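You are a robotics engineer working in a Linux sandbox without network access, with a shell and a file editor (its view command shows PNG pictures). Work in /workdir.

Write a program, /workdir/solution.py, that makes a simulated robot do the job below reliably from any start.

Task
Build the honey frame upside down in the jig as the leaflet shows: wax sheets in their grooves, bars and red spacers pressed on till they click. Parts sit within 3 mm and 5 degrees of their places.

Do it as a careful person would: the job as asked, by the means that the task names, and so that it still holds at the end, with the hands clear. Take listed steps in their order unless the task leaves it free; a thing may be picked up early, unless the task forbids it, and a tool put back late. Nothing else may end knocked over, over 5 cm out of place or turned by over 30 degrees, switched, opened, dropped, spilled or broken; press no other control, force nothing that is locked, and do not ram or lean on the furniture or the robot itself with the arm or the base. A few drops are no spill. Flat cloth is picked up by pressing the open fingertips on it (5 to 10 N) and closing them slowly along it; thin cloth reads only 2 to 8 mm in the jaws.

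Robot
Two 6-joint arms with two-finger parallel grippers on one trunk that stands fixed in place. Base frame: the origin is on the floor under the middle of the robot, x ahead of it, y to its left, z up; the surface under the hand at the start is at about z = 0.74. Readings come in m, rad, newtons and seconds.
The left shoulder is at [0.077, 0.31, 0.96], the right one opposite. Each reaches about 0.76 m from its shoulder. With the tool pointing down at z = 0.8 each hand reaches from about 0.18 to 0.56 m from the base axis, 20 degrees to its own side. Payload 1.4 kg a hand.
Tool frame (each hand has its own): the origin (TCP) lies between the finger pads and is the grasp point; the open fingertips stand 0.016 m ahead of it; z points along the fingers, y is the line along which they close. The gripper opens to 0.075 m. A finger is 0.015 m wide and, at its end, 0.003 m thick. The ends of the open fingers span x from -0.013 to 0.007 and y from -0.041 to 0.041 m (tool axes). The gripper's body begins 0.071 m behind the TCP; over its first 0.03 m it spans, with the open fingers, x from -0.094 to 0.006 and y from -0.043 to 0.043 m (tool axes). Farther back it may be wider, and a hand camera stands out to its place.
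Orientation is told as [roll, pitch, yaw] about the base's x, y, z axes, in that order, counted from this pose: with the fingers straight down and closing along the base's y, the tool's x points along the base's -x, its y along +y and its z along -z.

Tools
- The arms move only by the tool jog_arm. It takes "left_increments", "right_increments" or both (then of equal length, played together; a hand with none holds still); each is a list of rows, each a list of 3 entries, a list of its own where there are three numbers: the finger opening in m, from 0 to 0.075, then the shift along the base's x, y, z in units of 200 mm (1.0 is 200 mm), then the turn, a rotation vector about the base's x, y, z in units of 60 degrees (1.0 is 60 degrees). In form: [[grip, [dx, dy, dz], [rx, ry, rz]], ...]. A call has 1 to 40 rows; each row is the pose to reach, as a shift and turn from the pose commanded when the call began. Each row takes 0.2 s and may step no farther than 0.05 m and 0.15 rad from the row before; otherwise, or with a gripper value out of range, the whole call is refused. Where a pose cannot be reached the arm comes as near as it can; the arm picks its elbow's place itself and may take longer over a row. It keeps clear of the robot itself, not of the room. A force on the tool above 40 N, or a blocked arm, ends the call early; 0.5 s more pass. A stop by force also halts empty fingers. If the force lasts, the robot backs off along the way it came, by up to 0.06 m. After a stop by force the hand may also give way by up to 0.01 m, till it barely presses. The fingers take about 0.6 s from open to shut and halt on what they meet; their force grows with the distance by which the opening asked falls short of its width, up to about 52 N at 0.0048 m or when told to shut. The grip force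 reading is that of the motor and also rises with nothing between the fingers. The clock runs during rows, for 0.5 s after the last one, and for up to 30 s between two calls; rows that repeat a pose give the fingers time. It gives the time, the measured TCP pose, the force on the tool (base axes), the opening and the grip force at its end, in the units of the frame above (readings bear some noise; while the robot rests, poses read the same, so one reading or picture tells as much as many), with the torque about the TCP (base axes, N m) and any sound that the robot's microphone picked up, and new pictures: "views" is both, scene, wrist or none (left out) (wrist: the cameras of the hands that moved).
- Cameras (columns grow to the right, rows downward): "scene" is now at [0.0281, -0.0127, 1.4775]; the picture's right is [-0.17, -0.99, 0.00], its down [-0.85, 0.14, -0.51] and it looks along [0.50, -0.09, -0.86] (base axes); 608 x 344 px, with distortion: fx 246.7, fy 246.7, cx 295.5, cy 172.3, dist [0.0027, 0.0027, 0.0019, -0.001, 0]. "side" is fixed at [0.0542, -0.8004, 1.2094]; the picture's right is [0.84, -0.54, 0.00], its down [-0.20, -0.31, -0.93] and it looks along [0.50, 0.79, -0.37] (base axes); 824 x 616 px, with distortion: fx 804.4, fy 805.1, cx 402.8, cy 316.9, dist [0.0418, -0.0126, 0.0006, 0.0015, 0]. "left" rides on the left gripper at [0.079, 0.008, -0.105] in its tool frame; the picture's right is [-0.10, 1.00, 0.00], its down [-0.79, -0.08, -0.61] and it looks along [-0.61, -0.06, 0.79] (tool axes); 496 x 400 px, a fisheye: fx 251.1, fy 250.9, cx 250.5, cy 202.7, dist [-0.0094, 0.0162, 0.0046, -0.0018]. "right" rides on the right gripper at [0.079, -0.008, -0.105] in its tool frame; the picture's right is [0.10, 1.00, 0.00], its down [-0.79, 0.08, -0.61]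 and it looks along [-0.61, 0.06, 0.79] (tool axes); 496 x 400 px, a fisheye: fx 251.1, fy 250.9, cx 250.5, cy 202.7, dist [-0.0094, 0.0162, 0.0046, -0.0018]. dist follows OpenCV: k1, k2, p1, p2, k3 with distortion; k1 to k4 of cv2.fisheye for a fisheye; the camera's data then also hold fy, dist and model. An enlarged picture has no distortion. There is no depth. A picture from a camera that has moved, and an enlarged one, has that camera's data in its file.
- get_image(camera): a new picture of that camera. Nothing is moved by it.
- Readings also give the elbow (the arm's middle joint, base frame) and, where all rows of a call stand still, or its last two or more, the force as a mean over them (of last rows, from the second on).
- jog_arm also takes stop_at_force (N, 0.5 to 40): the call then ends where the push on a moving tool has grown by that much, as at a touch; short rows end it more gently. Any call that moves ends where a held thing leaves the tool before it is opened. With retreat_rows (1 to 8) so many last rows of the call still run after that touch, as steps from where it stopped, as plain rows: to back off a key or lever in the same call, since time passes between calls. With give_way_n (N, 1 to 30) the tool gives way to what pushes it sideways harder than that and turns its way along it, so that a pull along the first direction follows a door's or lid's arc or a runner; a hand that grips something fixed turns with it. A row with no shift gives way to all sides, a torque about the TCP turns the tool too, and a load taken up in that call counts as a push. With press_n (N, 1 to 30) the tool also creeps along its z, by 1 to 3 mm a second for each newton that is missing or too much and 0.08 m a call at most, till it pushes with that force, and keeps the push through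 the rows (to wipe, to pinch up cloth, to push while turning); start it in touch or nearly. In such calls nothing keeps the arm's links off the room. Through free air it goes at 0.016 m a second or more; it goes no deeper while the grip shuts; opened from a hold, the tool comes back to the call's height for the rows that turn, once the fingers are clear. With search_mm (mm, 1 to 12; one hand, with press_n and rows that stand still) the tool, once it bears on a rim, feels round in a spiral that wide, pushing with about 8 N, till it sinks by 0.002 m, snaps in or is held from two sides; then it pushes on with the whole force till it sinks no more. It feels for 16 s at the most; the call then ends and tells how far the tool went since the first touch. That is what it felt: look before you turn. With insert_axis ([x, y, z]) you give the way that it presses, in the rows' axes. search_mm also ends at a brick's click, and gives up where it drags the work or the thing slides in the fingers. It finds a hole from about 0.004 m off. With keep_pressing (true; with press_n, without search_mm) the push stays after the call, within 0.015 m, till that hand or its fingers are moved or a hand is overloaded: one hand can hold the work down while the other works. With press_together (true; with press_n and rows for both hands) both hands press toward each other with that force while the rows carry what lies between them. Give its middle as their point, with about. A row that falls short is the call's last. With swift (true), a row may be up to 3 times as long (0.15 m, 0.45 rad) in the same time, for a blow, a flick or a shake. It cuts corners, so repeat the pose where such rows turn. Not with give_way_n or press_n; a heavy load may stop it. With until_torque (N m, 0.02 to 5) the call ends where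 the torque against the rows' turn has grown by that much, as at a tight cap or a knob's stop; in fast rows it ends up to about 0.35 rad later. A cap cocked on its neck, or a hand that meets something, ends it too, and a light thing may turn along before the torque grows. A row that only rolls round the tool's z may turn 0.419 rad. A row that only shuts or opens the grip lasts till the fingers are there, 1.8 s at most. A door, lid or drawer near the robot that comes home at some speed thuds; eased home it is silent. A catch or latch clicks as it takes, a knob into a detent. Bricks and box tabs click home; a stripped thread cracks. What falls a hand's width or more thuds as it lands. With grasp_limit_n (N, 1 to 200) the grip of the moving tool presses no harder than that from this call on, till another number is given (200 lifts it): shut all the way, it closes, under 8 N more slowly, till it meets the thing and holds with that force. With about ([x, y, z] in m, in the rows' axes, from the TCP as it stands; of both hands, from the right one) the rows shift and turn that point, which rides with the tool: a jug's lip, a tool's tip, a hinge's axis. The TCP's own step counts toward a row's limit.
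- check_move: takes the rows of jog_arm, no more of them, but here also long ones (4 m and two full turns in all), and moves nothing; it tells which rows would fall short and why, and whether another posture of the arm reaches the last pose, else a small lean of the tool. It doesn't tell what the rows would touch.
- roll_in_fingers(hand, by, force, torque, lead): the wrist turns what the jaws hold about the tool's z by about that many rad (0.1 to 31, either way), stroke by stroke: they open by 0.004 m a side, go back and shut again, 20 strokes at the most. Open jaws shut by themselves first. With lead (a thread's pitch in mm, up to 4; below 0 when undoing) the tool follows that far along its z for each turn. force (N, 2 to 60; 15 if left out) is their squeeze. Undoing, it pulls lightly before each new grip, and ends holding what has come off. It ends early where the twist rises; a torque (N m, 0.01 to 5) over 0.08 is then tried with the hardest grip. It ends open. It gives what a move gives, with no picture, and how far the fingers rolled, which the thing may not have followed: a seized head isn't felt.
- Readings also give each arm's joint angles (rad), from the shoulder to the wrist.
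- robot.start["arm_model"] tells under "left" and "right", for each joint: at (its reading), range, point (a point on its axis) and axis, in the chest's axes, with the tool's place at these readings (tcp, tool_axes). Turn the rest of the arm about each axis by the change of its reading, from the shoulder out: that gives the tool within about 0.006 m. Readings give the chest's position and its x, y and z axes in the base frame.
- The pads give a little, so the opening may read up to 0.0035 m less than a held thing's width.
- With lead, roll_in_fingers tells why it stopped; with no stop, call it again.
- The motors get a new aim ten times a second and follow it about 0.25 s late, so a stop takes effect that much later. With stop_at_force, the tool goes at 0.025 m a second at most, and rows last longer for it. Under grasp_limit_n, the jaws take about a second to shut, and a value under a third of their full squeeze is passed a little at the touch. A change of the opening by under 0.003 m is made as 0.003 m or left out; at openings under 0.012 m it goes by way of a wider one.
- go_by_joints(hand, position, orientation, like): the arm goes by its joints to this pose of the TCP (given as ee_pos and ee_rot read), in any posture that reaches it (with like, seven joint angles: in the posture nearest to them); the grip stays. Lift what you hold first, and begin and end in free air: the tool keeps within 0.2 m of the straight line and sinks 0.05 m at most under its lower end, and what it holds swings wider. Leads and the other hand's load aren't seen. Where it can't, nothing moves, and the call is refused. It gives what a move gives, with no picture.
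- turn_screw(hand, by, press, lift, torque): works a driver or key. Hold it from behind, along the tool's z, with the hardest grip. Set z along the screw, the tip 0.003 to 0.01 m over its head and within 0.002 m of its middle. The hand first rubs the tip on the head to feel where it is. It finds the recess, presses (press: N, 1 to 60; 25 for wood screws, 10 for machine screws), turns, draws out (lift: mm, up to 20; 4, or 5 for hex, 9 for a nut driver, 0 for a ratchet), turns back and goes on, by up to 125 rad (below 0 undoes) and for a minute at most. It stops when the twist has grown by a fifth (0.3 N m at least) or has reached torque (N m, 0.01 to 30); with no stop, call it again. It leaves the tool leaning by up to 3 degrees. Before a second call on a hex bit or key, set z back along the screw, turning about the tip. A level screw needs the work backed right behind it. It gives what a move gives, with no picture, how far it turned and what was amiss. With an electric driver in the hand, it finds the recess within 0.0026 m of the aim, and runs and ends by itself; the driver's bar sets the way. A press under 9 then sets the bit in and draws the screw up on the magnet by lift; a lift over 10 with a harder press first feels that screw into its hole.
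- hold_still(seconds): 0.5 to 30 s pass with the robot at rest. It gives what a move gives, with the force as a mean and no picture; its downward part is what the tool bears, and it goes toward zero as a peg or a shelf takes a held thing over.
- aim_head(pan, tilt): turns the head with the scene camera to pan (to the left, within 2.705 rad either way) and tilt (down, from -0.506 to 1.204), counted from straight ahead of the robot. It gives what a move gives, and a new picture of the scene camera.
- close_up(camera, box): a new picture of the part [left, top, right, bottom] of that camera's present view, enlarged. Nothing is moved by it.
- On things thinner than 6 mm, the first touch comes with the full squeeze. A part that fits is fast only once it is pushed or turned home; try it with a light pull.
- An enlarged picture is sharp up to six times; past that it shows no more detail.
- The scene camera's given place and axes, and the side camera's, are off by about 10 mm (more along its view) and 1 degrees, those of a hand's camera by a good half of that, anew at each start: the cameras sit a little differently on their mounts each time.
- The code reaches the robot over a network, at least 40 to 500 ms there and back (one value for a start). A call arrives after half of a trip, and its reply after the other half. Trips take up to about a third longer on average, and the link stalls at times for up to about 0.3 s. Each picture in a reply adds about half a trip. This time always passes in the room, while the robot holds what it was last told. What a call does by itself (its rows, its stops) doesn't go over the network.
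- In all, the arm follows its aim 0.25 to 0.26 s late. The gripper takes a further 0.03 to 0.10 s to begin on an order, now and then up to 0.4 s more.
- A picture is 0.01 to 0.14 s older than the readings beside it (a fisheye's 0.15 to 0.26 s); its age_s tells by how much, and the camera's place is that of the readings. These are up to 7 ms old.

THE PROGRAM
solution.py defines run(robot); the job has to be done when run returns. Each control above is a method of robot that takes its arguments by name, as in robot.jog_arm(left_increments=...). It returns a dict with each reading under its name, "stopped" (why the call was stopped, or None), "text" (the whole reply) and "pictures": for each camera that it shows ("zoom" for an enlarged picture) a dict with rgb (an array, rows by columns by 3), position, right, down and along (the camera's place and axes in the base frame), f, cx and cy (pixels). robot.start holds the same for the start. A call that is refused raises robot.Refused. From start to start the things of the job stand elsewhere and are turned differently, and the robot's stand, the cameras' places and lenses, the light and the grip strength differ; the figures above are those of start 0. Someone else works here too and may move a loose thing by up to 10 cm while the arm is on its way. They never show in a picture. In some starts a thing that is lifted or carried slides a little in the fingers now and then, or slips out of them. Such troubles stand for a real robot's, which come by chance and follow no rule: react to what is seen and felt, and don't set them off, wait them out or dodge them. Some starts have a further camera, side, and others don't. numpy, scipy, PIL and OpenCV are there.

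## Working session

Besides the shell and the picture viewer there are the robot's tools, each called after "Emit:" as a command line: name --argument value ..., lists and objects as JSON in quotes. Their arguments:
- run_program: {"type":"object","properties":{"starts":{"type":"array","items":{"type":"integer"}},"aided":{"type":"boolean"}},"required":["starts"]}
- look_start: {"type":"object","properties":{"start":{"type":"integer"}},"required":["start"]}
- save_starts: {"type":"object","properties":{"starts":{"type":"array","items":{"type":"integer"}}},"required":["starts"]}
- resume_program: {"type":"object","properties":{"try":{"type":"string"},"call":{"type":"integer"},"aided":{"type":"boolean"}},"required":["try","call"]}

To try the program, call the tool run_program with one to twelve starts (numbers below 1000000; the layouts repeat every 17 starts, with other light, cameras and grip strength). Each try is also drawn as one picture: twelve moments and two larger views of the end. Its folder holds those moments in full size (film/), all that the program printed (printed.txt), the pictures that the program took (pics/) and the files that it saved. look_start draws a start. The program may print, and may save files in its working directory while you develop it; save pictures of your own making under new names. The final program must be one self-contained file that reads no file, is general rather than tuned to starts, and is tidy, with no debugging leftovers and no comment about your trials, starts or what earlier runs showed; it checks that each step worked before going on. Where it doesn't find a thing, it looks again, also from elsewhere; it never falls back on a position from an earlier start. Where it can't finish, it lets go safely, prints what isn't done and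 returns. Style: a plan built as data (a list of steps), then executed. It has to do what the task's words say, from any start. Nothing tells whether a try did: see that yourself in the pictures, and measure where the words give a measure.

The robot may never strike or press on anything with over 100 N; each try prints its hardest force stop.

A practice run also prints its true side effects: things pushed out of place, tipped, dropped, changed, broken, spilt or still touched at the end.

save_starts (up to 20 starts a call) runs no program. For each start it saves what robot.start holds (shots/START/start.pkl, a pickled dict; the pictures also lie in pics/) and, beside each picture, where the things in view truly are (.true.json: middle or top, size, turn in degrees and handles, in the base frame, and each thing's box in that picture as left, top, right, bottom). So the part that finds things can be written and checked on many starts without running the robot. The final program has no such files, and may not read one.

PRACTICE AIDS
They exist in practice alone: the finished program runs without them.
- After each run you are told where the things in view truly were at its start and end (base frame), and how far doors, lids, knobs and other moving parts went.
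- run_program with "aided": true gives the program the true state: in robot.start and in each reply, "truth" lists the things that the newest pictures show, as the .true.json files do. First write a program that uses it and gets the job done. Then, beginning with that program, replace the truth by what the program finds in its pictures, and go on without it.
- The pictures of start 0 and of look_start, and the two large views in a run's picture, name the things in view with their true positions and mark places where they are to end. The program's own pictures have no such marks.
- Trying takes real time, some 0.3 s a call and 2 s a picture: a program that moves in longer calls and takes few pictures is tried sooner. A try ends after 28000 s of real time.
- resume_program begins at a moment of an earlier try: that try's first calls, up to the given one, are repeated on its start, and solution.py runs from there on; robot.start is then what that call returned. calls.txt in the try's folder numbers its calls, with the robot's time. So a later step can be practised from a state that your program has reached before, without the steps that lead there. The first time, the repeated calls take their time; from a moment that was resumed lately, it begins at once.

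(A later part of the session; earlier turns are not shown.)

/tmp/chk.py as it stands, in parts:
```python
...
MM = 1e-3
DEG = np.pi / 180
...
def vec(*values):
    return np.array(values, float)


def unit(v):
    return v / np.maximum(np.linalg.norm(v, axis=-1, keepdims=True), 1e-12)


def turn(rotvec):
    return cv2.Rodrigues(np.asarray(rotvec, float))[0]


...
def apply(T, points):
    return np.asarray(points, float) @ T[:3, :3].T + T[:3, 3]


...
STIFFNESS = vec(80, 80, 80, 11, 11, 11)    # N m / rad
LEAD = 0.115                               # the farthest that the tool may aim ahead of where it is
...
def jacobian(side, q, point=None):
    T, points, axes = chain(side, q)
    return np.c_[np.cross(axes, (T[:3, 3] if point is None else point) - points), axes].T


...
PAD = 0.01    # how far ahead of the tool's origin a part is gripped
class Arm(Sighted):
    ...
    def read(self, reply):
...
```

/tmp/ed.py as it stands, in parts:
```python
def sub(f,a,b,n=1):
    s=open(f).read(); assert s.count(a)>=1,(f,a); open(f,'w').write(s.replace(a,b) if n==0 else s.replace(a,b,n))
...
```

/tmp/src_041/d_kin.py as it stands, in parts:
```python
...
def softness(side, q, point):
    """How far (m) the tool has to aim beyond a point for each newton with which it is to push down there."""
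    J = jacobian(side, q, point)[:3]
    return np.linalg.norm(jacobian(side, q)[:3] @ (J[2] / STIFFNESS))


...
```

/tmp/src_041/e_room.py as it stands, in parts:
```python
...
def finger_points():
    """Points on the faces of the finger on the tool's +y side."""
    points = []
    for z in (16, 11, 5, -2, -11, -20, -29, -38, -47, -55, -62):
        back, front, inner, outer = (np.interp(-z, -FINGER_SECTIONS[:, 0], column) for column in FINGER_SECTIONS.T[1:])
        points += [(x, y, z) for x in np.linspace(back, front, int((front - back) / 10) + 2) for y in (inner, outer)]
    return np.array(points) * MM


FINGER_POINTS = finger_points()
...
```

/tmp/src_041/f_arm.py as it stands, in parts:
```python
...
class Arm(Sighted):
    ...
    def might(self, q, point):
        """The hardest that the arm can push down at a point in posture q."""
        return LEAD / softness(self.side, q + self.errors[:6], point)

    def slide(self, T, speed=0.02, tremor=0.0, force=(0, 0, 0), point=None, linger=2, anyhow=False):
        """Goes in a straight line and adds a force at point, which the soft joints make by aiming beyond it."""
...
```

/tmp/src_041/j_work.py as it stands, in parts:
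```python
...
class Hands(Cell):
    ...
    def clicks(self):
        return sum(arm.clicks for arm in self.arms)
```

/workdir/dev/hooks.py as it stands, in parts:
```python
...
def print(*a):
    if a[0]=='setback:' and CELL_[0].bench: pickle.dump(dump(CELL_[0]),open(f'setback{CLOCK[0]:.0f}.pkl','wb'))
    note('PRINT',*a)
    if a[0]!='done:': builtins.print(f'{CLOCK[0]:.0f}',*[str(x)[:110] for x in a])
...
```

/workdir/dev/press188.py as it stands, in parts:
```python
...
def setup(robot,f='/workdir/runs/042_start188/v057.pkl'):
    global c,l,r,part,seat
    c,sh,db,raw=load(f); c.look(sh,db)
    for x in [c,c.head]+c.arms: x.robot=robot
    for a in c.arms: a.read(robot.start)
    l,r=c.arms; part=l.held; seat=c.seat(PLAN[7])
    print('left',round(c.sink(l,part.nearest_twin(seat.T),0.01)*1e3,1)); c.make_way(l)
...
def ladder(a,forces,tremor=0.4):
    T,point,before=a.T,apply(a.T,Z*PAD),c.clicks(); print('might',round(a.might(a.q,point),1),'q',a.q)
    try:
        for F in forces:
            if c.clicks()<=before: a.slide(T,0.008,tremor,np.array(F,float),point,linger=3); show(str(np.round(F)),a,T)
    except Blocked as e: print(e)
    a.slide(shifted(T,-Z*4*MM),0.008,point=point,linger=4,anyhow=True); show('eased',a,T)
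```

```bash
cd /workdir; cat src/j_work.py src/k_plan.py
```

```text
# ---------------------------------------------------------------- handling parts

SWERVE = 4.2 * MM    # how far a part may stray sideways as it goes in


class Hands(Cell):
    """Takes parts up, sets them down and presses them home."""

    def expect(self, part, cameras, basis):
        """Looks at a part, which counts as lost if it is not there, and tells how well it was found."""
        rating = self.watch(part, cameras, basis)
        if not rating:
            part.lost = not (self.holder(part) or part.seated)
            part.mirages += [part.T] * part.lost
            raise Trouble(f"the {part.name} is not seen where it should be")
        return rating

    def expect_held(self, arm, cameras, wide=1.0, settling=np.zeros(3)):
        if not arm.holding():
            raise Trouble(f"the {arm.held.name} has left the fingers")
        sliding = turned(arm.T, doubt((2, 0.8, 2), (1, 2, 1)) * wide)
        self.expect(arm.held, cameras, np.c_[sliding, np.r_[0, 0, 0, settling]])

    def look_again(self, part, arm):
        """Seeks a loose part anew, since it may have been shifted or lie otherwise than it seemed to."""
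        if part.long:
            lengthwise = [part.T @ place(0, y, 0) for y in (0, *both_ways(20, 40, 60, 80, 100))]
            self.find(part, self.head, self.table_view(), lengthwise)
        else:
            self.find(part, arm, arm.enlarged((90, 40, 410, 330)), [part.T] * (not part.tumbled()))

    def way_out(self, arm, part, T):
        """The best straight shift that takes the open hand from pose T clear of the part."""
        itself, room, best = Room([part]), self.room(arm, without=[part]), (-np.inf, None)
        for way in (Z, unit(Z - T[:3, 2]), -T[:3, 2], unit(Z - 0.4 * T[:3, 2]), unit(Z + 0.3 * T[:3, 2])):
            far = 0.025
            while far < 0.15 and itself.clearance(hand_balls(shifted(T, way * far), 0.0)) < 0.014:
                far += 0.005
            path = np.array([shifted(T, way * d) for d in np.linspace(0.005, far, 6)])
            free = np.array([min(arm.clearance(room, arm.joints(U), arm.opening, enough=0.015, grace=8 * MM),
                                 itself.clearance(hand_balls(U, arm.opening), floor=-np.inf) + 5 * MM) for U in path])
            merit = free.min() + free.mean() - 0.1 * far + 0.3 * min(arm.slack(path).min() - 0.05, 0)
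            best = max(best, (merit, way * far), key=lambda option: option[0])
        return best[1]

    def approach(self, part, hold):
        """Takes the hand to just before a hold by sight; gives the tool's pose in that hold."""
        arm = hold.arm
        part.tried.append((arm, part.T @ hold.tool))
        self.make_way(arm)
        arm.opening = gape(hold.width)
        back = self.way_out(arm, part, part.T @ hold.tool)
        planned = shifted(part.T @ hold.tool, back)
        self.go_near(arm, planned)
        for mm in (3, 1, 1, 1):
            rating = self.expect(part, [arm, self.head], self.doubt_about(part, mm))
            unsure = mm > 1 if part.tumbled() else rating < 0.45 and part.kind not in (SIDE, WAX)
            if unsure and not (part.seated or self.holder(part)):
                self.look_again(part, arm)
            hover = shifted(part.T @ hold.tool, back)
            if np.linalg.norm(gap(planned, hover) / doubt(25, 20)) > 1:
                raise Trouble(f"the {part.name} has been moved")
            miss = arm.miss(hover, 0.6)
            if miss > 0.012:
                arm.slide(hover, 0.04, tremor=0.5, linger=3)
            elif miss > 3 * MM:
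                arm.steady(hover, 3 * MM, 2)
            if miss < 8 * MM:
                break
        return part.T @ hold.tool

    def grasp(self, part, hold):
        arm, T = hold.arm, self.approach(part, hold)
        grounded = part.kind is not RED and hand_balls(T, hold.width)[:, 2].min() < TABLE_Z + 4 * MM
        near = shifted(T, Z * 4 * MM * grounded)
        arm.slide(near, 0.03)
        arm.steady(near, 1.5 * MM, 4, 0.2 if grounded else 0.6)
        if arm.miss(near) > 4 * MM:
            raise Trouble(f"the hand does not get to the {part.name}")
        if grounded:    # the fingertips rest on the table as they shut, to get as much of a low bar as they can
            for arm.opening in (hold.width + 0.014, hold.width + 0.008):
                arm.slide(T, force=-4.5 * Z, tremor=1.0, linger=7)
        arm.set_opening(0.0, grasp_limit_n=40)
        if not max(hold.width - 0.004, 0.6 * MM) < arm.width < hold.width + 0.006:
            raise Trouble(f"the {part.name} is not between the fingers")
        arm.held, arm.clasp = part, arm.width
        arm.grip = arm.first_grip = inverse(arm.T) @ part.T

    def let_go(self, arm):
        """Opens the hand and draws it away from what is nearest."""
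        part = arm.held or min(self.parts, key=lambda near: Room([near]).distances(arm.T[None, :3, 3]).min())
        arm.held = None
        arm.set_opening(min(max(arm.width + 0.014, arm.opening), WIDE_OPEN))
        arm.withdraw(self.way_out(arm, part, arm.T))

    def bring(self, arm, T, speed=0.008, point=(0, 0, 0), **options):
        """Slides the held part to pose T."""
        arm.slide(T @ inverse(arm.grip), speed, point=apply(T, point), **options)

    def lift(self, arm, entry):
        """Lifts the held part free, upon which it lies flat against the pads; sets it back if it hangs by an edge."""
        part = arm.held
        part.source = Berth(part.T, entry)
        arm.withdraw(Z * (entry + 0.012))
        normal = arm.grip[:3, np.abs(arm.grip[1, :3]).argmax()]
        settling = np.cross(normal * np.sign(normal[1]), Y)
        arm.grip = arm.first_grip = screw(np.r_[0, 0, 0, 0.75 * settling], Z * PAD) @ arm.grip
        arm.arrange()
        self.expect_held(arm, [arm, self.head], 1.5, 0.3 * arm.T[:3, :3] @ settling)
        if arm.purchase() < 2.5 * MM and len(part.tried) < 3:
            self.sink(arm, part.source.T, entry)
            self.let_go(arm)
            raise Trouble(f"the {part.name} has slid in the fingers")

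    def end_pose(self, arm, berth):
        end = letting_go(arm, self.room(arm, alone=True), arm.held, inverse(arm.grip), arm.width, berth)[1]
        if end is None:
            raise Trouble(f"the {arm.held.name} cannot be brought there as it is held")
        return end

    def hand_over(self, giver, meeting, seat):
        """Passes the held part to the other hand, which takes it as the seat needs."""
        meeting.taker = meeting.taker - (0, 0, 0, 6 * MM)    # the part never lies in the fingers quite as planned
        part, T = giver.held, self.end_pose(giver, meeting) @ inverse(giver.grip)
        self.go_near(giver, T)
        giver.slide(T, 0.04)
        self.expect_held(giver, [giver, self.head])
        hold = hold_to_carry(self, [self.other(giver)], part, Berth(part.T, 0.0, aloft=True), seat)
        if hold is None:
            raise Trouble(f"the other hand cannot take the {part.name} over")
        self.grasp(part, hold)
        self.let_go(giver)
        self.expect_held(hold.arm, [*self.arms, self.head])

    def line_up(self, arm, target, cameras, tolerance):
        """Brings the held part to the target pose by sight; tells whether it got there."""
        for wide in (1.0, 0.5, 0.3, 0.3, 0.3):
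            self.expect_held(arm, cameras, wide)
            T = target @ inverse(arm.grip)
            miss = arm.miss(T)
            if miss < tolerance:
                break
            if arm.miss(T, 1) > 0.022:
                arm.slide(shifted(T, Z * 0.01), 0.03, tremor=0.5, linger=3)
            else:
                arm.steady(T, tolerance)
            if max(miss, arm.miss(T)) < 2 * tolerance and wide < 1:
                break
        return arm.miss(T) < tolerance + 1.5 * MM

    def notch(self, arm, hover, end, wall):
        """Sets a side bar's leaning foot on its notch, slides it to the wall and rights it; tells if it caught."""
        for T, force, tremor in ((shifted(hover, -Z * 7 * MM), -1.1 * Z, 0.7),
                                 (shifted(hover, (4 * wall - 8 * Z) * MM), 0.5 * wall - 1.2 * Z, 0.5),
                                 (shifted(end, Z * 9 * MM), 0.3 * wall - 0.6 * Z, 0.7)):
            self.bring(arm, T, tremor=tremor, force=force, linger=4)
            if (arm.held.T - end)[:3, 3] @ wall > 4 * MM or abs((arm.held.T - end)[:3, 3] @ end[:3, 0]) > SWERVE:
                return False
        return True

    def sink(self, arm, end, entry):
        """Feels the held part down towards the pose end, pushing a little where it sticks; gives the height left.

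        It goes no farther once the part swerves, since that would drag along what is under it.
        """
        height = lowest = arm.held.T[2, 3] - end[2, 3]
        newtons = 0.0
        while height > MM and newtons < 3:
            step = min(0.002 if newtons else 0.02 if 0.022 < height < entry - 0.026 else 0.005, height)
            lower = shifted(end, Z * (height - step))
            self.bring(arm, lower, 0.008 + step / 3, tremor=0.7, force=-newtons * Z, linger=4)
            *swerve, height = (arm.held.T - end)[:3, 3]
            if np.hypot(*swerve) > SWERVE:
                break
            newtons = 0.0 if lowest - height > max(0.3 * step, MM) else newtons + (1.2 if height > 2.5 * MM else 3)
            lowest = min(lowest, height)
        return height

    def put(self, arm, berth):
        """Brings the held part into a berth and keeps hold of it; gives the cameras that look on."""
        part, end = arm.held, self.end_pose(arm, berth)
        entry = berth.entry - (end - berth.T)[2, 3]
        hover = shifted(end, Z * (entry + 0.005))
        notched, tight = part.kind is SIDE and berth.final, berth.final or part.kind in (SIDE, WAX)
        wall = self.bench.T[:3, 1] * (1 if apply(inverse(self.bench.T), end[:3, 3])[1] < -0.05 else -1)
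        if notched:
            hover = screw(np.r_[-wall * 4 * MM, np.cross(Z, wall) * 5 * DEG], hover[:3, 3] + wall * 4.5 * MM) @ hover
        self.go_near(arm, shifted(hover, Z * 0.012) @ inverse(arm.grip))
        stroke = [arm.joints(between(hover, end, share) @ inverse(arm.grip)) for share in (0, 0.5, 1)]
        points = apply(shifted(end, Z * entry), part.feet)
        if part.long:    # the other hand looks at the half on its own side
            points = np.vstack([points[(points - points.mean(0))[:, 1] * arm.side < 0], points.mean(0)])
        cameras, other = [arm, self.head], self.other(arm)
        for attempt, aside in enumerate(np.outer((0, 0, 0, 1.5, -1.5), end[:3, 0] * MM)):
            above, below = shifted(hover, aside), shifted(end, aside)
            if tight and attempt % 2 == 0 and self.bring_eye(other, points, 0.13, arm.T[:3, 1], attempt > 0, stroke):
                cameras = [other, arm, self.head]
            if self.line_up(arm, above, cameras, (part.kind.play if tight else 4) * MM):
                caught = not notched or self.notch(arm, above, below, wall)
                drops_in = not tight or part.kind is TOP and attempt > 0
                if caught and self.sink(arm, below, entry) < (12 if drops_in else 4) * MM:
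                    return cameras
                arm.withdraw(Z * max(above[2, 3] - part.T[2, 3] + 0.004, 0.004))
        raise Trouble(f"the {part.name} does not go in")

    def touch(self, part, hold, newtons):
        """Sets the shut fingertips on a part; gives the tool's pose."""
        arm, T = hold.arm, self.approach(part, hold)
        arm.slide(shifted(T, Z * 5 * MM), 0.03)
        arm.steady(shifted(T, Z * 5 * MM), 1.5 * MM)
        arm.slide(T, tremor=0.7, force=-newtons * Z, linger=4)
        return T

    def drag(self, part):
        """Draws a part that is hard to take into the open with the shut fingertips; tells whether a hand got at it."""
        hold, shift = hold_to_drag(self, part)
        if hold is None:
            return False
        arm, T = hold.arm, self.touch(part, hold, 3)
        start = arm.T
        arm.slide(shifted(T, shift), 0.015, tremor=0.6, force=unit(shift) - 3 * Z, linger=4)
        part.T = shifted(part.T, (arm.T - start)[:3, 3] * (0.8, 0.8, 0))    # it slips a little under the fingertips
        arm.withdraw(self.way_out(arm, part, arm.T))
        if not self.watch(part, [arm, self.head], self.doubt_about(part, 6)):
            self.look_again(part, arm)
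        return True

    def press(self, arm, part):
        """Pushes down on the part, harder and harder, till it clicks."""
        self.make_way(arm)
        T, point, before = arm.T, apply(arm.T, Z * PAD), self.clicks()
        most = min(arm.might(arm.q, point), part.kind.newtons + 8)
        pushes = [(newtons, 0.4) for newtons in (7, *np.arange(13, most - 1.5, 4), most)] + [(most, 1.0)]
        with contextlib.suppress(Blocked):
            for newtons, tremor in pushes:
                if self.clicks() <= before:
                    arm.slide(T, 0.008, tremor, -Z * newtons, point, linger=3)
        part.snapped |= self.clicks() > before
        eased = shifted(T, -Z * 4 * MM)    # a hand that rose again would undo it
        arm.slide(eased, 0.008, point=point, linger=4, anyhow=True)
        part.fast |= self.clicks() > before
        part.snapped |= part.fast

    def press_again(self, part, seat):
        """Goes for a part at its seat anew, in one way after another, till there is one more click."""
        before, kind = self.clicks(), part.kind
        for point, poke in [(point, True) for point in kind.pokes] + [(point, False) for point in kind.presses]:
            hold = self.clicks() <= before and hold_to_press(self, part, vec(*point) * MM, poke)
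            if hold and poke:
                self.touch(part, hold, 2)
                self.press(hold.arm, part)
                hold.arm.withdraw(self.way_out(hold.arm, part, hold.arm.T))
            elif hold:
                self.grasp(part, hold)
                self.expect_held(hold.arm, [hold.arm, self.head], 0.5)
                self.sink(hold.arm, part.nearest_twin(seat.T), seat.entry)
                self.press(hold.arm, part)
                self.let_go(hold.arm)

    def clicks(self):
        return sum(arm.clicks for arm in self.arms)


# ---------------------------------------------------------------- the job

@dataclass(frozen=True)
class Step:
    title: str
    kind: Kind
    seat: tuple    # of the middle of the part's underside, in mm from that of the jig


PLAN = [
    Step("lay the top bar in the jig, groove up", TOP, (0, 0, 20)),
    Step("press on the right side bar", SIDE, (0, -173.5, 20)),
    Step("press on the middle side bar", SIDE, (0, 0, 20)),
    Step("press on the left side bar", SIDE, (0, 173.5, 20)),
    Step("slide the left wax sheet into its grooves", WAX, (0, 86.9, 32)),
    Step("slide the right wax sheet into its grooves", WAX, (0, -86.9, 32)),
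    Step("press on the bottom bar", BOTTOM, (0, 0, 150)),
    Step("press on the left spacer", RED, (0, 190.3, 20.4)),
    Step("press on the right spacer", RED, (0, -190.3, 20.4)),
]
SETBACKS = 24    # how often things may go wrong before the robot gives up


class Builder(Hands):
    """Carries out the steps of a plan, checks each, and takes stock when something goes wrong."""

    def __init__(self, robot):
        super().__init__(robot)
        self.done, self.silent = {}, []    # the part of each step done; the steps that ended without their click

    def seat(self, step):
        return Berth(self.bench.T @ place(*step.seat), step.kind.entry * MM, final=True)

    def clicks_due(self, *more):
        return sum(bool(step.kind.presses) for step in [*self.done, *more])

    def has_clicked(self, step, part):
        """A click that the steps done do not account for is that of the part at this step's seat."""
        if step.kind.presses and self.clicks() >= self.clicks_due(step) and part.off(self.seat(step).T)[0] < 0.015:
            part.snapped = part.fast = True
        return part.snapped

    def choose(self, kind, seat):
        """The part to use: one in the hand or at the seat already, else the handiest; a lost one is looked for."""
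        part = min((part for part in self.parts if part.kind is kind and not part.seated),
                   key=lambda part: (not self.holder(part), part.off(seat.T)[0] > 0.03, part.lost,
                                     np.linalg.norm(part.middle() - seat.T[:3, 3] + X * 0.2)))
        if part.lost:
            self.seek(part, seat)
        return part

    def seek(self, part, seat):
        """Looks all over for a lost part, at first only for a clear sight of it."""
        likely = ([part.T] + [shifted(seat.T, Z * rise) for rise in np.arange(0, seat.entry, 0.02)]
                  + [self.bench.T @ T for kind, T in RACKED if kind is part.kind])
        for least in (0.55, 0.35):
            if any(self.find(part, camera, view, likely, least) for camera, view in self.outlooks(part.middle())):
                return
            part.mirages.clear()
        raise Trouble(f"a {part.name} is nowhere to be seen")

    def deliver(self, part, seat):
        """Takes the part to its seat, if need be by way of the table or the other hand; gives the watching cameras."""
        for _ in range(4):
            source = None if self.holder(part) else where_it_lies(self, part)
            berth, hold = next_leg(self, part, source, seat)
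            awkward = hold is None or part.kind is RED and hold.cost > AWKWARD and not part.tried
            if source and awkward and self.drag(part):
                continue
            if hold is None:
                break
            if source:
                self.grasp(part, hold)
                self.lift(hold.arm, source.entry)
            if berth.aloft:
                self.hand_over(hold.arm, berth, seat)
                berth = seat
            cameras = self.put(self.holder(part), berth)
            if berth is seat:
                return cameras
            self.let_go(hold.arm)
            part.T = part.nearest_twin(berth.T)
            self.expect(part, cameras, self.doubt_about(part, 3))
        raise Trouble(f"the {part.name} cannot be brought to its place")

    def press_home(self, arm, seat):
        """Presses the held part; if it gives no click and is seen to be astray, it is lifted again."""
        self.press(arm, arm.held)
        if not arm.held.snapped:
            self.expect_held(arm, [arm, self.head])
            if not arm.held.near(seat.T, 9):
                arm.withdraw(Z * seat.entry)
                raise Trouble(f"the {arm.held.name} has not gone into its place")

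    def carry_out(self, step):
        """Puts a part in its place and presses it home; its click tells that it sits, else it is checked by sight."""
        seat, cameras = self.seat(step), [self.head]
        part, pressed = self.choose(step.kind, seat), bool(step.kind.presses)
        if not self.has_clicked(step, part) and (pressed or self.holder(part) or not part.near(seat.T, 3)):
            cameras = self.deliver(part, seat)
            if pressed:
                self.press_home(self.holder(part), seat)
        if self.holder(part):
            self.let_go(self.holder(part))
        part.T = part.nearest_twin(seat.T)
        if not self.has_clicked(step, part):
            self.expect(part, cameras, doubt(1.5, 1))
            if not part.near(seat.T, 6 if pressed else 3):
                raise Trouble(f"the {part.name} does not sit in its place")
            self.press_again(part, seat)
        if pressed and not self.has_clicked(step, part) and self.silent.count(step) < 2:
            self.silent.append(step)
            raise Trouble(f"the {part.name} has not clicked")
        if step.kind is not WAX:
            part.T = part.nearest_twin(seat.T)
        part.seated, self.done[step] = True, part
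        print("done:", step.title)
        self.mend(part.middle())

    def mend(self, spot, thorough=False):
        """Presses anew while a click is missing: the parts in doubt, else the others, beginning near the spot."""
        steps = sorted((step for step in self.done if step.kind.presses),
                       key=lambda step: np.linalg.norm(self.done[step].middle() - spot))
        doubtful = [step for step in steps if not self.done[step].fast]
        for step in doubtful * 2 + steps * (thorough or not doubtful):
            if self.clicks() < self.clicks_due():
                self.press_again(self.done[step], self.seat(step))
                self.done[step].T = self.done[step].nearest_twin(self.seat(step).T)

    def clear_hands(self):
        """Notes what has left the fingers, and gets the empty hands out of the way."""
        for arm in self.arms:
            arm.set_opening(arm.opening)
            if arm.held and not arm.holding():
                part, arm.held = arm.held, None
                part.lost = not part.seated
                part.T = shifted(part.T, -Z * part.height() * part.lost)
            if arm.held and (arm.held.seated or arm.held.snapped):
                self.let_go(arm)
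            if not arm.held and arm.clearance(self.room(arm, alone=True), arm.q) < 0.008 and not self.parked(arm):
                self.let_go(arm)
        for arm in self.arms * 2:
            self.park(arm)

    def fallen(self):
        """Whether the joined side bars are gone from their places, as the head and then the free hands see it."""
        bars = {part: part.T for part in self.done.values() if part.kind is SIDE and part.snapped}
        for camera in [self.head] + [arm for arm in self.arms if bars and not arm.held]:
            if camera is self.head or self.bring_eye(camera, [bar.middle() for bar in bars], 0.2):
                for bar, T in bars.items():
                    standing, bar.T = self.watch(bar, [camera], doubt(1, 0.5)) > 0.25 and bar.near(T, 4), T
                    if standing:
                        return False
        return bool(bars)

    def inspect(self):
        """Takes back the steps whose parts are seen to have left their places; what is joined cannot have."""
        for step, part in list(self.done.items()):
            if part.snapped and self.clicks() >= self.clicks_due() or part.kind is TOP and self.clicks():
                continue
            T = part.T
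            if not self.watch(part, [self.head], doubt(1.5, 1)):
                self.find(part, self.head, self.table_view(), [T])
            if part.near(self.seat(step).T, 7):
                part.T = T
            else:
                part.seated = part.snapped = part.fast = False
                del self.done[step]
                print("undone:", step.title)

    def stand_down(self):
        """Leaves what is still held where it is safe, and takes the hands away."""
        for arm in self.arms:
            with contextlib.suppress(Trouble):
                berth = arm.held and arm.holding() and refuge(self, arm.held)[0]
                if berth:
                    self.put(arm, berth)
            with contextlib.suppress(Trouble):
                if arm.held:
                    self.sink(arm, shifted(arm.held.T, -Z * arm.held.height()), 0)
                    self.let_go(arm)
        with contextlib.suppress(Trouble):
            self.clear_hands()

    def execute(self, plan):
        for _ in range(SETBACKS):
            try:
                if self.table is None:
                    self.survey()
                self.clear_hands()
                if self.fallen():
                    print("the frame has fallen out of the jig")
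                    self.done.clear()
                    break
                if not any(arm.held for arm in self.arms):
                    self.inspect()
                if len(self.done) == len(plan):
                    self.mend(self.bench.T[:3, 3], thorough=True)
                    break
                for step in plan:
                    if step not in self.done:
                        self.carry_out(step)
            except (Trouble, self.robot.Refused) as trouble:
                print("setback:", trouble)
        self.stand_down()
        for step in plan:
            if step not in self.done:
                print("NOT DONE:", step.title)
        if self.clicks() < self.clicks_due():
            print(f"NOT DONE: {self.clicks_due() - self.clicks()} of the pressed parts did not click home")


def run(robot):
    Builder(robot).execute(PLAN)
```

```bash
cd /workdir; cat dev/press188.py; cat /tmp/exp_driver.py; cat /tmp/dev_driver.py; cat dev/lib.py | head -60
```

```text
exec(open('/workdir/dev/rec.py').read())
def setup(robot,f='/workdir/runs/042_start188/v057.pkl'):
    global c,l,r,part,seat
    c,sh,db,raw=load(f); c.look(sh,db)
    for x in [c,c.head]+c.arms: x.robot=robot
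    for a in c.arms: a.read(robot.start)
    l,r=c.arms; part=l.held; seat=c.seat(PLAN[7])
    print('left',round(c.sink(l,part.nearest_twin(seat.T),0.01)*1e3,1)); c.make_way(l)
def show(tag,a,T):
    g=gap(chain(a.side,a.q)[0],chain(a.side,a.aim)[0])
    print(tag,'F',np.round(a.reply.get(a.name+'_mean force',a.reply[a.name+'_wrist_force']),1),'d',(gap(T,a.T)*([1e3]*3+[57.3]*3)).round(1),f'lag {np.linalg.norm(g[:3]):.3f} {np.linalg.norm(g[3:]):.2f}','dq',((a.aim-a.q)*1e3).round(),'clk',c.clicks())
def ladder(a,forces,tremor=0.4):
    T,point,before=a.T,apply(a.T,Z*PAD),c.clicks(); print('might',round(a.might(a.q,point),1),'q',a.q)
    try:
        for F in forces:
            if c.clicks()<=before: a.slide(T,0.008,tremor,np.array(F,float),point,linger=3); show(str(np.round(F)),a,T)
    except Blocked as e: print(e)
    a.slide(shifted(T,-Z*4*MM),0.008,point=point,linger=4,anyhow=True); show('eased',a,T)
exec(open('/workdir/dev/press188.py').read())
def run(robot):
    setup(robot)
    ladder(l,[(0,0,-n) for n in (7,13,17,21,23,25,27,29,31)])
exec(open('/workdir/dev/lib.py').read()); exec(open('/workdir/dev/hooks.py').read())
SETBACKS=14
import sys,pickle,time,glob,json
for _f in sorted(glob.glob('/workdir/src/[a-y]_*.py')): exec(compile(open(_f).read(),_f,'exec'))
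np.set_printoptions(precision=2,suppress=True,linewidth=170)
def draw(v,groups,scale=2,gain=1.2):
    im=cv2.resize(np.clip(v.rgb*gain,0,255).astype(np.uint8),None,fx=scale,fy=scale,interpolation=cv2.INTER_CUBIC)
    for g in groups:
        if g.view is not v: continue
        uv=v.project(apply(g.body.T,g.local))[0]; m=g.matches(1.2).max(1)/g.worth if hasattr(g,'quality') else np.zeros(len(uv))
        for u,k in zip(uv,m):
            cv2.circle(im,tuple(np.rint(((u+0.5)*scale-0.5)*16).astype(int)),18,(0,60,255) if k>0.4 else (255,0,60),-1,cv2.LINE_AA,4)
    return im
def tile(ims,n,out):
    h=max(i.shape[0] for i in ims); w=max(i.shape[1] for i in ims); W=np.zeros((h*((len(ims)+n-1)//n),w*n,3),np.uint8)
    for k,i in enumerate(ims): W[(k//n)*h:(k//n)*h+i.shape[0],(k%n)*w:(k%n)*w+i.shape[1]]=i
    cv2.imwrite(out,W[...,::-1])
def read_pose(r,h): return pose(r[h+'_ee_pos'],Rotation.from_euler('xyz',r[h+'_ee_rot']).as_matrix()@DOWN)
def true_things(s):
    seen={}
    for f in glob.glob(f'/workdir/shots/{s%17}/pics/*.true.json'):
        for th in json.load(open(f))['things']: seen[(th['name'],tuple(th['centre']))]=th
    return [seen[k] for k in sorted(seen)]
def true_world(s):
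    th=true_things(s); y0=min(t['centre'][1] for t in th if t['name']=='side bar')-0.285
    B=[Body('bench',BENCH,pose((.465,y0,.74)))]
    for t in th:
        sh={'frame spacer':SPACER,'grooved top bar':TOP_BAR,'side bar':SIDE_BAR,'thin bottom bar':BOTTOM_BAR,'wax foundation sheet':SHEET}.get(t['name'])
        if sh: B.append(Body(t['name'],sh,pose((*t['centre'][:2],t['foot_top_z'][0]),turn(Z*(t['yaw']+90)*DEG))))
    return B
```

```bash
cd /workdir; cat > solution.py <<'E'
exec(open('/workdir/dev/press188.py').read())
def run(robot):
    setup(robot)
    print('tool z',l.T[:3,2],'y',l.T[:3,1])
    J=jacobian(l.side,l.q+l.errors[:6],apply(l.T,Z*PAD))[:3]; J0=jacobian(l.side,l.q+l.errors[:6])[:3]
    C=J0@np.diag(1/STIFFNESS)@J.T
    print(np.round(C*1e3,2))
    for t in (0,0.1,0.2,0.3):
        side=l.T[:3,2]*(1,1,0); w=-Z+t*unit(side); print(t,w,LEAD/np.linalg.norm(C@w))
    w=-Z+0.15*unit(side)
    ladder(l,[w*n for n in (7,13,17,21,23,25,27,29,31)])
E
python3 /tmp/pstat.py 042 2>&1 | cut -c1-200 | head -50
```

```text
first l 16 snap 11 pop 1 F at snap [12, 13, 14, 14, 15, 15, 16, 17, 18, 18, 19]
first r 12 snap 12 pop 1 F at snap [14, 15, 15, 17, 18, 20, 21, 23, 23, 24, 26, 28]
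regrip l 0 snap 0 pop 0 F at snap []
regrip r 1 snap 1 pop 0 F at snap [14]
poke l 5 snap 1 pop 0 F at snap [26]
poke r 1 snap 0 pop 0 F at snap []
first ----  042_start183 L13 l0.32@[0,0,12] w37 t35 k0 t0.5 27 24.3 [-3.4, 1.8, -5.6]
poke SNAP  042_start183 L13 l0.61@[-1,-2,22] w0 t15 k10 30 25.6 [-2.4, 2.5, -5.4]
first ----  042_start188 L1 l1.28@[0,0,12] w37 t30 k0 t5.7 21 14.1 [-4.2, 1.7, -8.8]
poke ----  042_start188 L1 l0.80@[-1,-3,22] w0 t15 k5 26 22.4 [-15.0, 19.1, -15.4]
first ----  042_start188 L1 l1.28@[0,0,12] w37 t50 k1 t6.5 20 14.1 [-7.9, 2.1, -8.9]
poke ----  042_start188 L1 l0.82@[-1,-3,22] w0 t15 k10 27 21.9 [-15.4, 2.2, -9.9]
first ----  042_start188 L1 l1.78@[0,0,12] w37 t50 k1 t31.4 20 13.0 [-5.0, 1.3, -8.0]
poke ----  042_start188 L1 l0.86@[-2,-3,22] w0 t25 k21 25 21.0 [-8.9, 3.1, -8.4]
first ----  042_start188 L1 l2.20@[0,0,12] w37 t55 k0 t56.0 16 10.2 [-5.5, 1.2, -6.3]
poke ----  042_start188 L1 l0.95@[-2,-4,22] w0 t35 k22 26 19.0 [-14.4, 12.6, -14.0]
poke ----  042_start188 L1 r0.63@[-1,2,22] w0 t15 k10 30 29.4 [-5.2, -2.9, -5.8]
regrip SNAP  042_start188 L1 r0.58@[0,0,12] w37 t30 k1 17 14.2 [-0.9, -1.7, -4.1]
```

Emit:
resume_program --try "042_start188" --call 430

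```text
start 188: the program ran to its end; ended at 1032 s after 13 calls; force stops 0; side effects: cf spacer2 is still touched; picture: runs/046_start188/film.png
truly, at the start (base frame, m): grooved top bar middle [0.556, -0.136, 0.748], turned -86.0 degrees; wax foundation sheet middle [0.451, -0.435, 0.804], turned -90.0 degrees; wax foundation sheet middle [0.509, -0.435, 0.804], turned -90.0 degrees; side bar middle [0.54, 0.305, 0.816], turned -90.0 degrees; side bar middle [0.54, 0.255, 0.816], turned -90.0 degrees; side bar middle [0.54, 0.205, 0.816], turned -90.0 degrees; thin bottom bar middle [0.653, -0.107, 0.745], turned -103.0 degrees; frame spacer middle [0.62, 0.275, 0.747], turned 95.0 degrees; frame spacer middle [0.296, 0.083, 0.747], turned -70.0 degrees
truly, at the end (base frame, m): grooved top bar middle [0.465, -0.08, 0.768], turned -90.0 degrees; wax foundation sheet middle [0.464, 0.006, 0.83], turned 90.0 degrees; wax foundation sheet middle [0.464, -0.167, 0.83], turned 90.0 degrees; side bar middle [0.465, 0.093, 0.83], turned -89.0 degrees; side bar middle [0.464, -0.08, 0.83], turned -91.0 degrees; side bar middle [0.463, -0.254, 0.83], turned 89.0 degrees; thin bottom bar middle [0.463, -0.08, 0.895], turned -90.0 degrees; frame spacer middle [0.62, 0.275, 0.747], turned 95.0 degrees; frame spacer middle [0.466, 0.11, 0.768], turned 91.0 degrees; beeswax cake middle [0.8, 0.34, 0.756], turned -90.0 degrees; honey frame leaflet middle [0.826, -0.111, 0.873], turned -91.0 degrees
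left 0.8
tool z [ 0.01 -0.5  -0.87] y [-1.   -0.01 -0.01]
[[ 6.36  0.59  3.24]
 [ 0.17  3.61 -1.8 ]
 [ 2.02 -1.94  4.08]]
0 [ 0. -0. -1.] 20.869749178374295
0.1 [ 0.  -0.1 -1. ] 21.761510180475113
0.2 [ 0.  -0.2 -1. ] 22.626823056110336
0.3 [ 0.01 -0.3  -1.  ] 23.43586115734747
might 20.9 q [-0.19  0.71  0.33 -1.3  -0.5   1.78]
[ 0. -1. -7.] F [ 0.5 -0.5  5.7] d [-2.2 -0.5 -3.   0.4  1.1  0.4] lag 0.032 0.10 dq [-2. 29. 21. 43. 47.  3.] clk 4
[  0.  -2. -13.] F [0.7 0.9 9.1] d [-3.6 -0.9 -5.   0.3  1.7  0.9] lag 0.058 0.20 dq [-5. 50. 36. 89. 91. -3.] clk 4
[  0.  -3. -17.] F [ 3.2 -0.2 11.8] d [-4.4 -1.  -6.4  0.5  2.1  1.1] lag 0.076 0.26 dq [ -6.  65.  47. 116. 120.   1.] clk 4
[  0.  -3. -21.] F [ 3.1  0.2 13.9] d [-5.9 -1.2 -8.9  0.5  2.6  1.2] lag 0.094 0.32 dq [ -8.  80.  59. 148. 149.   5.] clk 4
[  0.  -3. -23.] F [ 5.1  0.4 14.9] d [-7.1 -1.2 -9.7  0.7  3.   1.1] lag 0.102 0.35 dq [ -9.  88.  66. 155. 163.  10.] clk 4
[  0.  -4. -25.] F [ 5.9  0.2 16.6] d [ -7.4  -1.5 -10.6   0.6   3.2   1.2] lag 0.113 0.39 dq [ -9.  95.  75. 170. 179.  12.] clk 4
[  0.  -4. -27.] F [ 6.  -0.8 17.9] d [ -7.6  -1.5 -11.9   0.8   3.4   1.5] lag 0.122 0.42 dq [-10. 104.  79. 188. 192.   8.] clk 5
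eased F [-0.2 -0.6 -1. ] d [ 1.3 -0.3 -0.7 -0.1  0.5  0.9] lag 0.006 0.04 dq [  2.  -7.  -3. -12.  -3. -25.] clk 5
```

```bash
cd /workdir; cat > solution.py <<'E'
exec(open('/workdir/dev/press188.py').read())
def run(robot):
    setup(robot)
    J=jacobian(l.side,l.q+l.errors[:6],apply(l.T,Z*PAD))[:3]; J0=jacobian(l.side,l.q+l.errors[:6])[:3]
    w=vec(0.2,-0.08,-1); print('tau/N',J.T@w, 'straight',-J[2])
    ladder(l,[w*n for n in (7,13,17,21,23,25,27,29,31)])
E
```

```text
(no output)
```

Emit:
resume_program --try "042_start188" --call 430

```text
start 188: the program ran to its end; ended at 1029 s after 12 calls; force stops 0; side effects: cf spacer2 is still touched; picture: runs/047_start188/film.png
truly, at the start (base frame, m): grooved top bar middle [0.556, -0.136, 0.748], turned -86.0 degrees; wax foundation sheet middle [0.451, -0.435, 0.804], turned -90.0 degrees; wax foundation sheet middle [0.509, -0.435, 0.804], turned -90.0 degrees; side bar middle [0.54, 0.305, 0.816], turned -90.0 degrees; side bar middle [0.54, 0.255, 0.816], turned -90.0 degrees; side bar middle [0.54, 0.205, 0.816], turned -90.0 degrees; thin bottom bar middle [0.653, -0.107, 0.745], turned -103.0 degrees; frame spacer middle [0.62, 0.275, 0.747], turned 95.0 degrees; frame spacer middle [0.296, 0.083, 0.747], turned -70.0 degrees
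truly, at the end (base frame, m): grooved top bar middle [0.465, -0.08, 0.768], turned -90.0 degrees; wax foundation sheet middle [0.465, 0.006, 0.83], turned 90.0 degrees; wax foundation sheet middle [0.465, -0.167, 0.83], turned 90.0 degrees; side bar middle [0.465, 0.093, 0.83], turned -90.0 degrees; side bar middle [0.465, -0.08, 0.83], turned -91.0 degrees; side bar middle [0.464, -0.254, 0.83], turned 89.0 degrees; thin bottom bar middle [0.464, -0.08, 0.895], turned -90.0 degrees; frame spacer middle [0.62, 0.275, 0.747], turned 95.0 degrees; frame spacer middle [0.466, 0.11, 0.768], turned 91.0 degrees; beeswax cake middle [0.8, 0.34, 0.756], turned -90.0 degrees; honey frame leaflet middle [0.826, -0.111, 0.873], turned -91.0 degrees
left 1.0
tau/N [0.   0.39 0.18 0.05 0.1  0.03] straight [0.   0.43 0.26 0.09 0.1  0.03]
might 20.9 q [-0.2   0.71  0.33 -1.3  -0.5   1.78]
[ 1. -1. -7.] F [2.1 0.5 5. ] d [-0.3  0.9 -2.9  0.4  0.8  0.9] lag 0.026 0.09 dq [-0. 28. 11. 29. 55.  2.] clk 4
[  3.  -1. -13.] F [1.9 0.9 9.4] d [-1.4  0.9 -5.2  0.6  1.4  1.2] lag 0.048 0.16 dq [  2.  46.  25.  50. 103.   8.] clk 4
[  3.  -1. -17.] F [ 0.6  0.7 11.5] d [-1.8  2.  -6.5  0.9  1.7  1.5] lag 0.062 0.21 dq [  1.  60.  34.  63. 136.  17.] clk 4
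[  4.  -2. -21.] F [ 2.  -0.4 12.3] d [-2.4  2.  -7.5  1.   2.   1.5] lag 0.078 0.27 dq [  1.  76.  45.  76. 170.  27.] clk 4
[  5.  -2. -23.] F [ 1.7  0.2 16.1] d [-2.4  2.1 -8.7  0.9  2.1  1.6] lag 0.086 0.30 dq [  1.  81.  50.  86. 188.  32.] clk 4
[  5.  -2. -25.] F [ 2.2  1.1 16.2] d [-3.1  1.4 -8.9  1.1  2.3  1.5] lag 0.094 0.33 dq [  4.  90.  58.  88. 204.  37.] clk 4
[  5.  -2. -27.] F [ 3.1 -1.  18.8] d [ -4.7   2.5 -11.7   1.2   2.9   2.1] lag 0.100 0.35 dq [  3.  96.  56. 101. 222.  34.] clk 5
eased F [-2.7 -0.2 -1.3] d [ 1.6 -0.2 -1.1  0.2  0.2  0.7] lag 0.006 0.04 dq [  1.  -6.  -2. -13. -12. -23.] clk 5
```

```bash
cd /workdir; grep -n "FINGER_SECTIONS" -A8 src/b_shapes.py | head -50; grep -n "Kind(" -A3 src/b_shapes.py; grep -n "class Kind" -A16 src/b_shapes.py; grep -n "softness\|might(" src/*.py; grep -n "grace" src/*.py | cut -c1-170
```

```text
60:                for z, back, front, inner, outer in FINGER_SECTIONS]
61-    lengthwise, tip = [(0, 4), (1, 5), (2, 6), (3, 7)], [(0, 1), (0, 2), (1, 3), (2, 3)]
62-    return [Piece(a + b, "finger", lengthwise + tip * (a is sections[0])) for a, b in zip(sections, sections[1:])]
63-
64-
65:FINGER_SECTIONS = np.array([(16, -4.1, 7, 0, 2.8), (0, -18.5, 7, 0.1, 5.6), (-11, -28.9, 7, 0.9, 7.6),
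66-                            (-47, -62, 7, 3.2, 22.9), (-62, -80, 7, 4, 25)])
67-FINGERS = {side: finger(side) for side in BOTH}
68-PALM = [box((-91, 0), (-52, 52), (-91, -60), "mask"), drum(2, 32, (-44, 0, -88), (-44, 0, -198)),
69-        box((-92, -70), (-17, 17), (-116, -88), "mask"), drum(0, 9, (-14, 0, -127), (80, 0, -124)),
70-        drum(1, 19, (86, -20, -123), (86, 20, -123))]
71-SHADE = np.array([(-95, -45, -100), (15, 45, -20)]) * MM    # colours cannot be foreseen so deep in the hand
72-LINKS = [[drum(2, 40, (0, 0, -40), (0, 0, 250))],
73-         [drum(1, 36, *[(x, y, z) for x, z in ((0, 0), (35, 62)) for y in (-47, 47)]),
127:TOP = Kind(
128-    "top bar", TOP_BAR, entry=10, play=1.8,
129-    holds=[((0, y, 8), axis, width) for y in both_ways(25, 40, 50, 140, 150) for axis, width in ((X, 22), (Z, 16))],
130-    lying=[(0, roll, 0) for roll in (0, 90, 180, 270)])
131:SIDE = Kind(
132-    "side bar", SIDE_BAR, entry=16, play=1.2, newtons=18, presses=[(0, 0, 0)],
133-    holds=[((0, 0, z), axis, width) for z in (60, 80, 100, 115, 126) for axis, width in ((X, 22), (Y, 9))],
134-    lying=[(90, roll, yaw) for roll in (0, 90) for yaw in (0, 180)])
135:WAX = Kind(
136-    "wax sheet", SHEET, entry=128, play=1.8,
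137-    holds=[((0, y, z), X, 2.2) for y in range(-60, 61, 15) for z in (88, 100)],
138-    lying=[(0, 90, 0), (0, 270, 0)])
139:BOTTOM = Kind(
140-    "bottom bar", BOTTOM_BAR, entry=10, play=1.3, newtons=23, presses=[(0, y, 0) for y in (0, -173, 173)],
141-    holds=[((0, y, z), X, 9.7) for y in both_ways(20, 40, 60, 85, 110, 135, 154) for z in (4, 7.5)])
142:RED = Kind(
143-    "spacer", SPACER, entry=10, play=1.2, newtons=22, presses=[(0, 0, 10)], pokes=[(0, 0, 14.8)],
144-    holds=[((0, 0, 9), X, 37), ((0, 0, 12.5), X, 37), ((0, 0, 9), Y, 20), ((0, 0, 12.4), Z, 4.8)],
145-    lying=[(tip, 0, yaw) for tip in (0, 90, 180, 270) for yaw in (0, 60, 120)]
107:class Kind:
108-    """What parts of one kind have in common. Lengths are in mm, in the part's own frame."""
109-    name: str
110-    pieces: list
111-    holds: list                    # where the pads may lie, the axis along which they close, and the width there
112-    entry: float                   # how far above its seat it begins to go in
113-    play: float                    # how well it has to be lined up for that
114-    newtons: float = 0             # the push that it takes to click home
115-    presses: tuple = ()            # where it is held to push it home
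116-    pokes: tuple = ()              # where the shut fingertips may push it home
117-    lying: tuple = ((0, 0, 0),)    # the turns about x, y and z (degrees) in which it may lie, the usual one first
118-
119-    def attitudes(self):
120-        return Rotation.from_euler("xyz", self.lying, degrees=True).as_matrix()
121-
122-
123-def both_ways(*values):
src/d_kin.py:39:def softness(side, q, point):
src/f_arm.py:262:    def might(self, q, point):
src/f_arm.py:264:        return LEAD / softness(self.side, q + self.errors[:6], point)
src/i_hold.py:110:    effort = newtons / arm.might(arm.joints(T), point)
src/j_work.py:234:        most = min(arm.might(arm.q, point), part.kind.newtons + 8)
src/e_room.py:33:def hand_balls(T, opening, grace=0.0):
src/e_room.py:34:    """The hand as balls; grace lifts the fingers, which may be close to what is under them."""
src/e_room.py:36:    fingers = apply(T, np.vstack([finger, finger * (1, -1, 1)])) + Z * grace
src/f_arm.py:167:    def clearance(self, room, q, opening=None, laden=False, enough=0.04, grace=0.0):
src/f_arm.py:170:        hand = hand_balls(T, max(self.width, self.opening) if opening is None else opening, grace)
src/i_hold.py:103:    free = min(arm.clearance(room, q, opening, enough=0.02, grace=8 * MM),
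src/j_work.py:42:            free = np.array([min(arm.clearance(room, arm.joints(U), arm.opening, enough=0.015, grace=8 * MM),
```

```bash
cd /workdir; cat dev/study2.py | head -60; cat /tmp/ed.py; cat tools/sum.sh tools/L.sh
```

```text
exec(open('/workdir/dev/lib.py').read())
class Fake:
    def __init__(s,k): s.start=pickle.load(open(f'/workdir/shots/{k}/start.pkl','rb'))
class Bare:
    def bare(s,p): return True
KIND={'frame spacer':RED,'grooved top bar':TOP,'side bar':SIDE,'thin bottom bar':BOTTOM,'wax foundation sheet':WAX}
def fake_cell(s):
    c=Builder(Fake(s)); W=true_world(s); c.bench=Body('bench',BENCH,W[0].T,False); c.parts=[Part(KIND[b.name],b.T) for b in W[1:]]; c.backdrop=[Body('wall',WALL,c.bench.T)]; c.table=Bare()
    return c
def desc(h,p):
    if not h: return 'NONE'
    T=p.T@h.tool; return f"{h.arm.name[0]}{h.cost:.1f}@{(apply(h.tool,Z*.01)*1e3).round().astype(int).tolist()[1:]}w{h.width*1e3:.0f}t{np.degrees(np.arccos(-T[2,2])):.0f}k{np.degrees(np.arcsin(abs(T[2,1]))):.0f}".replace(', ',',').replace('k0','')
if __name__=='__main__':
  which=eval(sys.argv[1])
  for s in map(int,sys.argv[2:]):
    c=fake_cell(s); out=[]; t=time.time()
    for i,step in enumerate(PLAN):
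        seat=c.seat(step); p=c.choose(step.kind,seat); o=''; src=Berth(p.T,.025 if p.kind in(SIDE,WAX) else .01); B=None
        try:
          for _ in range(3*(i in which)):
            if src.aloft: B,h=seat,hold_to_carry(c,[c.other(h.arm)],p,src,seat)
            else: B,h=next_leg(c,p,src,seat)
            if not h: raise Trouble
            o+=desc(h,p); p.T=B.T; src=B
            if B is seat:
                o+='s%.2f'%max(slack(h.arm.joints(seat.T@tw@h.tool)) for tw in TWINS); break
            g=gap(np.eye(4),inverse(c.bench.T)@B.T); o+=f'>({g[0]*1e3:.0f},{g[1]*1e3:.0f},{np.degrees(g[5]):.0f}{",air%.0f"%np.degrees(np.arccos(B.T[2,2])) if B.aloft else ""})'
        except Trouble: o+='NONE'
        if o: out.append(o)
        p.T=seat.T; p.seated=True
    print(s,round(c.bench.T[1,3],2),' | '.join(out),f'{time.time()-t:.0f}s',flush=True)
def sub(f,a,b,n=1):
    s=open(f).read(); assert s.count(a)>=1,(f,a); open(f,'w').write(s.replace(a,b) if n==0 else s.replace(a,b,n))
def cut(f,a,b,new):
    s=open(f).read(); i=s.index(a); j=s.index(b,i+1) if b else len(s); open(f,'w').write(s[:i]+new+s[j:])
#!/bin/bash
# sum.sh RUN : one line per start
for d in /workdir/runs/$1_start*; do s=${d##*start}; echo "$s L$((s%17)) snaps $(grep -o 'heard:.*' $d/log.txt | grep -o 'snap' | wc -l) pops $(grep -o 'heard:.*' $d/log.txt | grep -o 'pop' | wc -l) thud $(grep -c thud $d/log.txt) done $(grep -c 'PRINT done' $d/log.txt) setb $(grep -c 'PRINT setback' $d/log.txt) via $(grep -c '##### .* via' $d/log.txt) repress $(grep -c '### press' $d/log.txt) noroute $(grep -c 'route.*None' $d/log.txt) leant $(grep -c 'leant' $d/log.txt) purch $(grep 'lift done' $d/log.txt | grep -o 'purchase [-0-9.]*' | cut -d' ' -f2 | cut -d. -f1 | tr '\n' ' ') $(tail -1 $d/log.txt | sed 's/ \+/ /g')"; done
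#!/bin/bash
# L.sh run start t0 t1
awk -v a=$3 -v b=$4 '$1+0>=a && $1+0<=b' /workdir/runs/$1_start$2/log.txt | sed -E 's/\[-0\. -0\. -0\.\]//; s/ +/ /g; s/-0\. /0 /g; s/\. / /g; s/\.\]/]/g' | cut -c1-${5:-190}
```

```bash
cd /workdir; nproc; (for s in $(seq 0 16); do echo $s; done | OMP_NUM_THREADS=1 xargs -P 8 -n 1 python3 dev/study2.py "range(9)" | sort -n > /tmp/before.txt); cd src; python3 - <<'E'
exec(open('/tmp/ed.py').read())
sub('e_room.py','''    return np.array(points) * MM
''','''    heel = [(-94, y, z) for y in (4, 25) for z in (-55, -68)]
    return np.array(points + heel) * MM
''')
sub('e_room.py','''    """The hand as balls; grace lifts the fingers, which may be close to what is under them."""
    finger = FINGER_POINTS + Y * opening / 2
    fingers = apply(T, np.vstack([finger, finger * (1, -1, 1)])) + Z * grace
    return''','''    """The hand as balls; grace lifts the front of the fingers, which may be close to what is under it."""
    finger = FINGER_POINTS + Y * opening / 2
    fingers = np.vstack([finger, finger * (1, -1, 1)])
    fingers = apply(T, fingers) + Z * grace * (fingers[:, 2:] > -0.04)
    return''')
sub('d_kin.py','''def softness(side, q, point):
    """How far (m) the tool has to aim beyond a point for each newton with which it is to push down there."""
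    J = jacobian(side, q, point)[:3]
    return np.linalg.norm(jacobian(side, q)[:3] @ (J[2] / STIFFNESS))
''','''def softness(side, q, point, force):
    """How far (m) the tool has to aim ahead of where it is in order to push with a force at a point."""
    torques = jacobian(side, q, point)[:3].T @ force
    return np.linalg.norm(jacobian(side, q)[:3] @ (torques / STIFFNESS))
''')
sub('f_arm.py','''    def might(self, q, point):
        """The hardest that the arm can push down at a point in posture q."""
        return LEAD / softness(self.side, q + self.errors[:6], point)
''','''    def might(self, q, point, way=-Z):
        """The hardest that the arm can push at a point in posture q, as a multiple of way."""
        return LEAD / softness(self.side, q + self.errors[:6], point, way)

    def slant(self, point):
        """The way, a little off straight down, in which the arm can now push hardest at a point."""
        ways = [turn(Z * angle * DEG) @ X * 0.2 - Z for angle in range(0, 360, 20)]
        return max(ways, key=lambda way: self.might(self.q, point, way))
''')
sub('j_work.py','''        most = min(arm.might(arm.q, point), part.kind.newtons + 8)
        pushes = [(newtons, 0.4) for newtons in (7, *np.arange(13, most - 1.5, 4), most)] + [(most, 1.0)]
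        with contextlib.suppress(Blocked):
            for newtons, tremor in pushes:
                if self.clicks() <= before:
                    arm.slide(T, 0.008, tremor, -Z * newtons, point, linger=3)
''','''        ample, way = part.kind.newtons + 8, arm.slant(point)
        most, utmost = min(arm.might(arm.q, point), ample), min(1.1 * arm.might(arm.q, point, way), ample)
        pushes = [(-Z * newtons, 0.4) for newtons in (7, *np.arange(13, most - 1.5, 4), most)] + [(-Z * most, 1.0)]
        if arm.held and utmost > most + 1:    # what is held bears a slanting push, from which bare fingertips slide off
            pushes += [(way * newtons, 0.7) for newtons in (*np.arange(most + 3, utmost - 1.5, 3), utmost)]
        with contextlib.suppress(Blocked):
            for force, tremor in pushes:
                if self.clicks() <= before:
                    arm.slide(T, 0.008, tremor, force, point, linger=3)
''')
E
cd ..; (for s in $(seq 0 16); do echo $s; done | OMP_NUM_THREADS=1 xargs -P 8 -n 1 python3 dev/study2.py "range(9)" | sort -n > /tmp/after.txt); python3 - <<'E'
for a,b in zip(open('/tmp/before.txt'),open('/tmp/after.txt')):
    A=a.rsplit(' ',1)[0].split(' | '); B=b.rsplit(' ',1)[0].split(' | ')
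    for k,(x,y) in enumerate(zip(A,B)):
        if x!=y: print(a.split()[0],k,x,' => ',y)
E
```

```text
2
Still running in the background as job /tmp/bash_jobs.1000/a8d00a78c67c (pid 18209).
```

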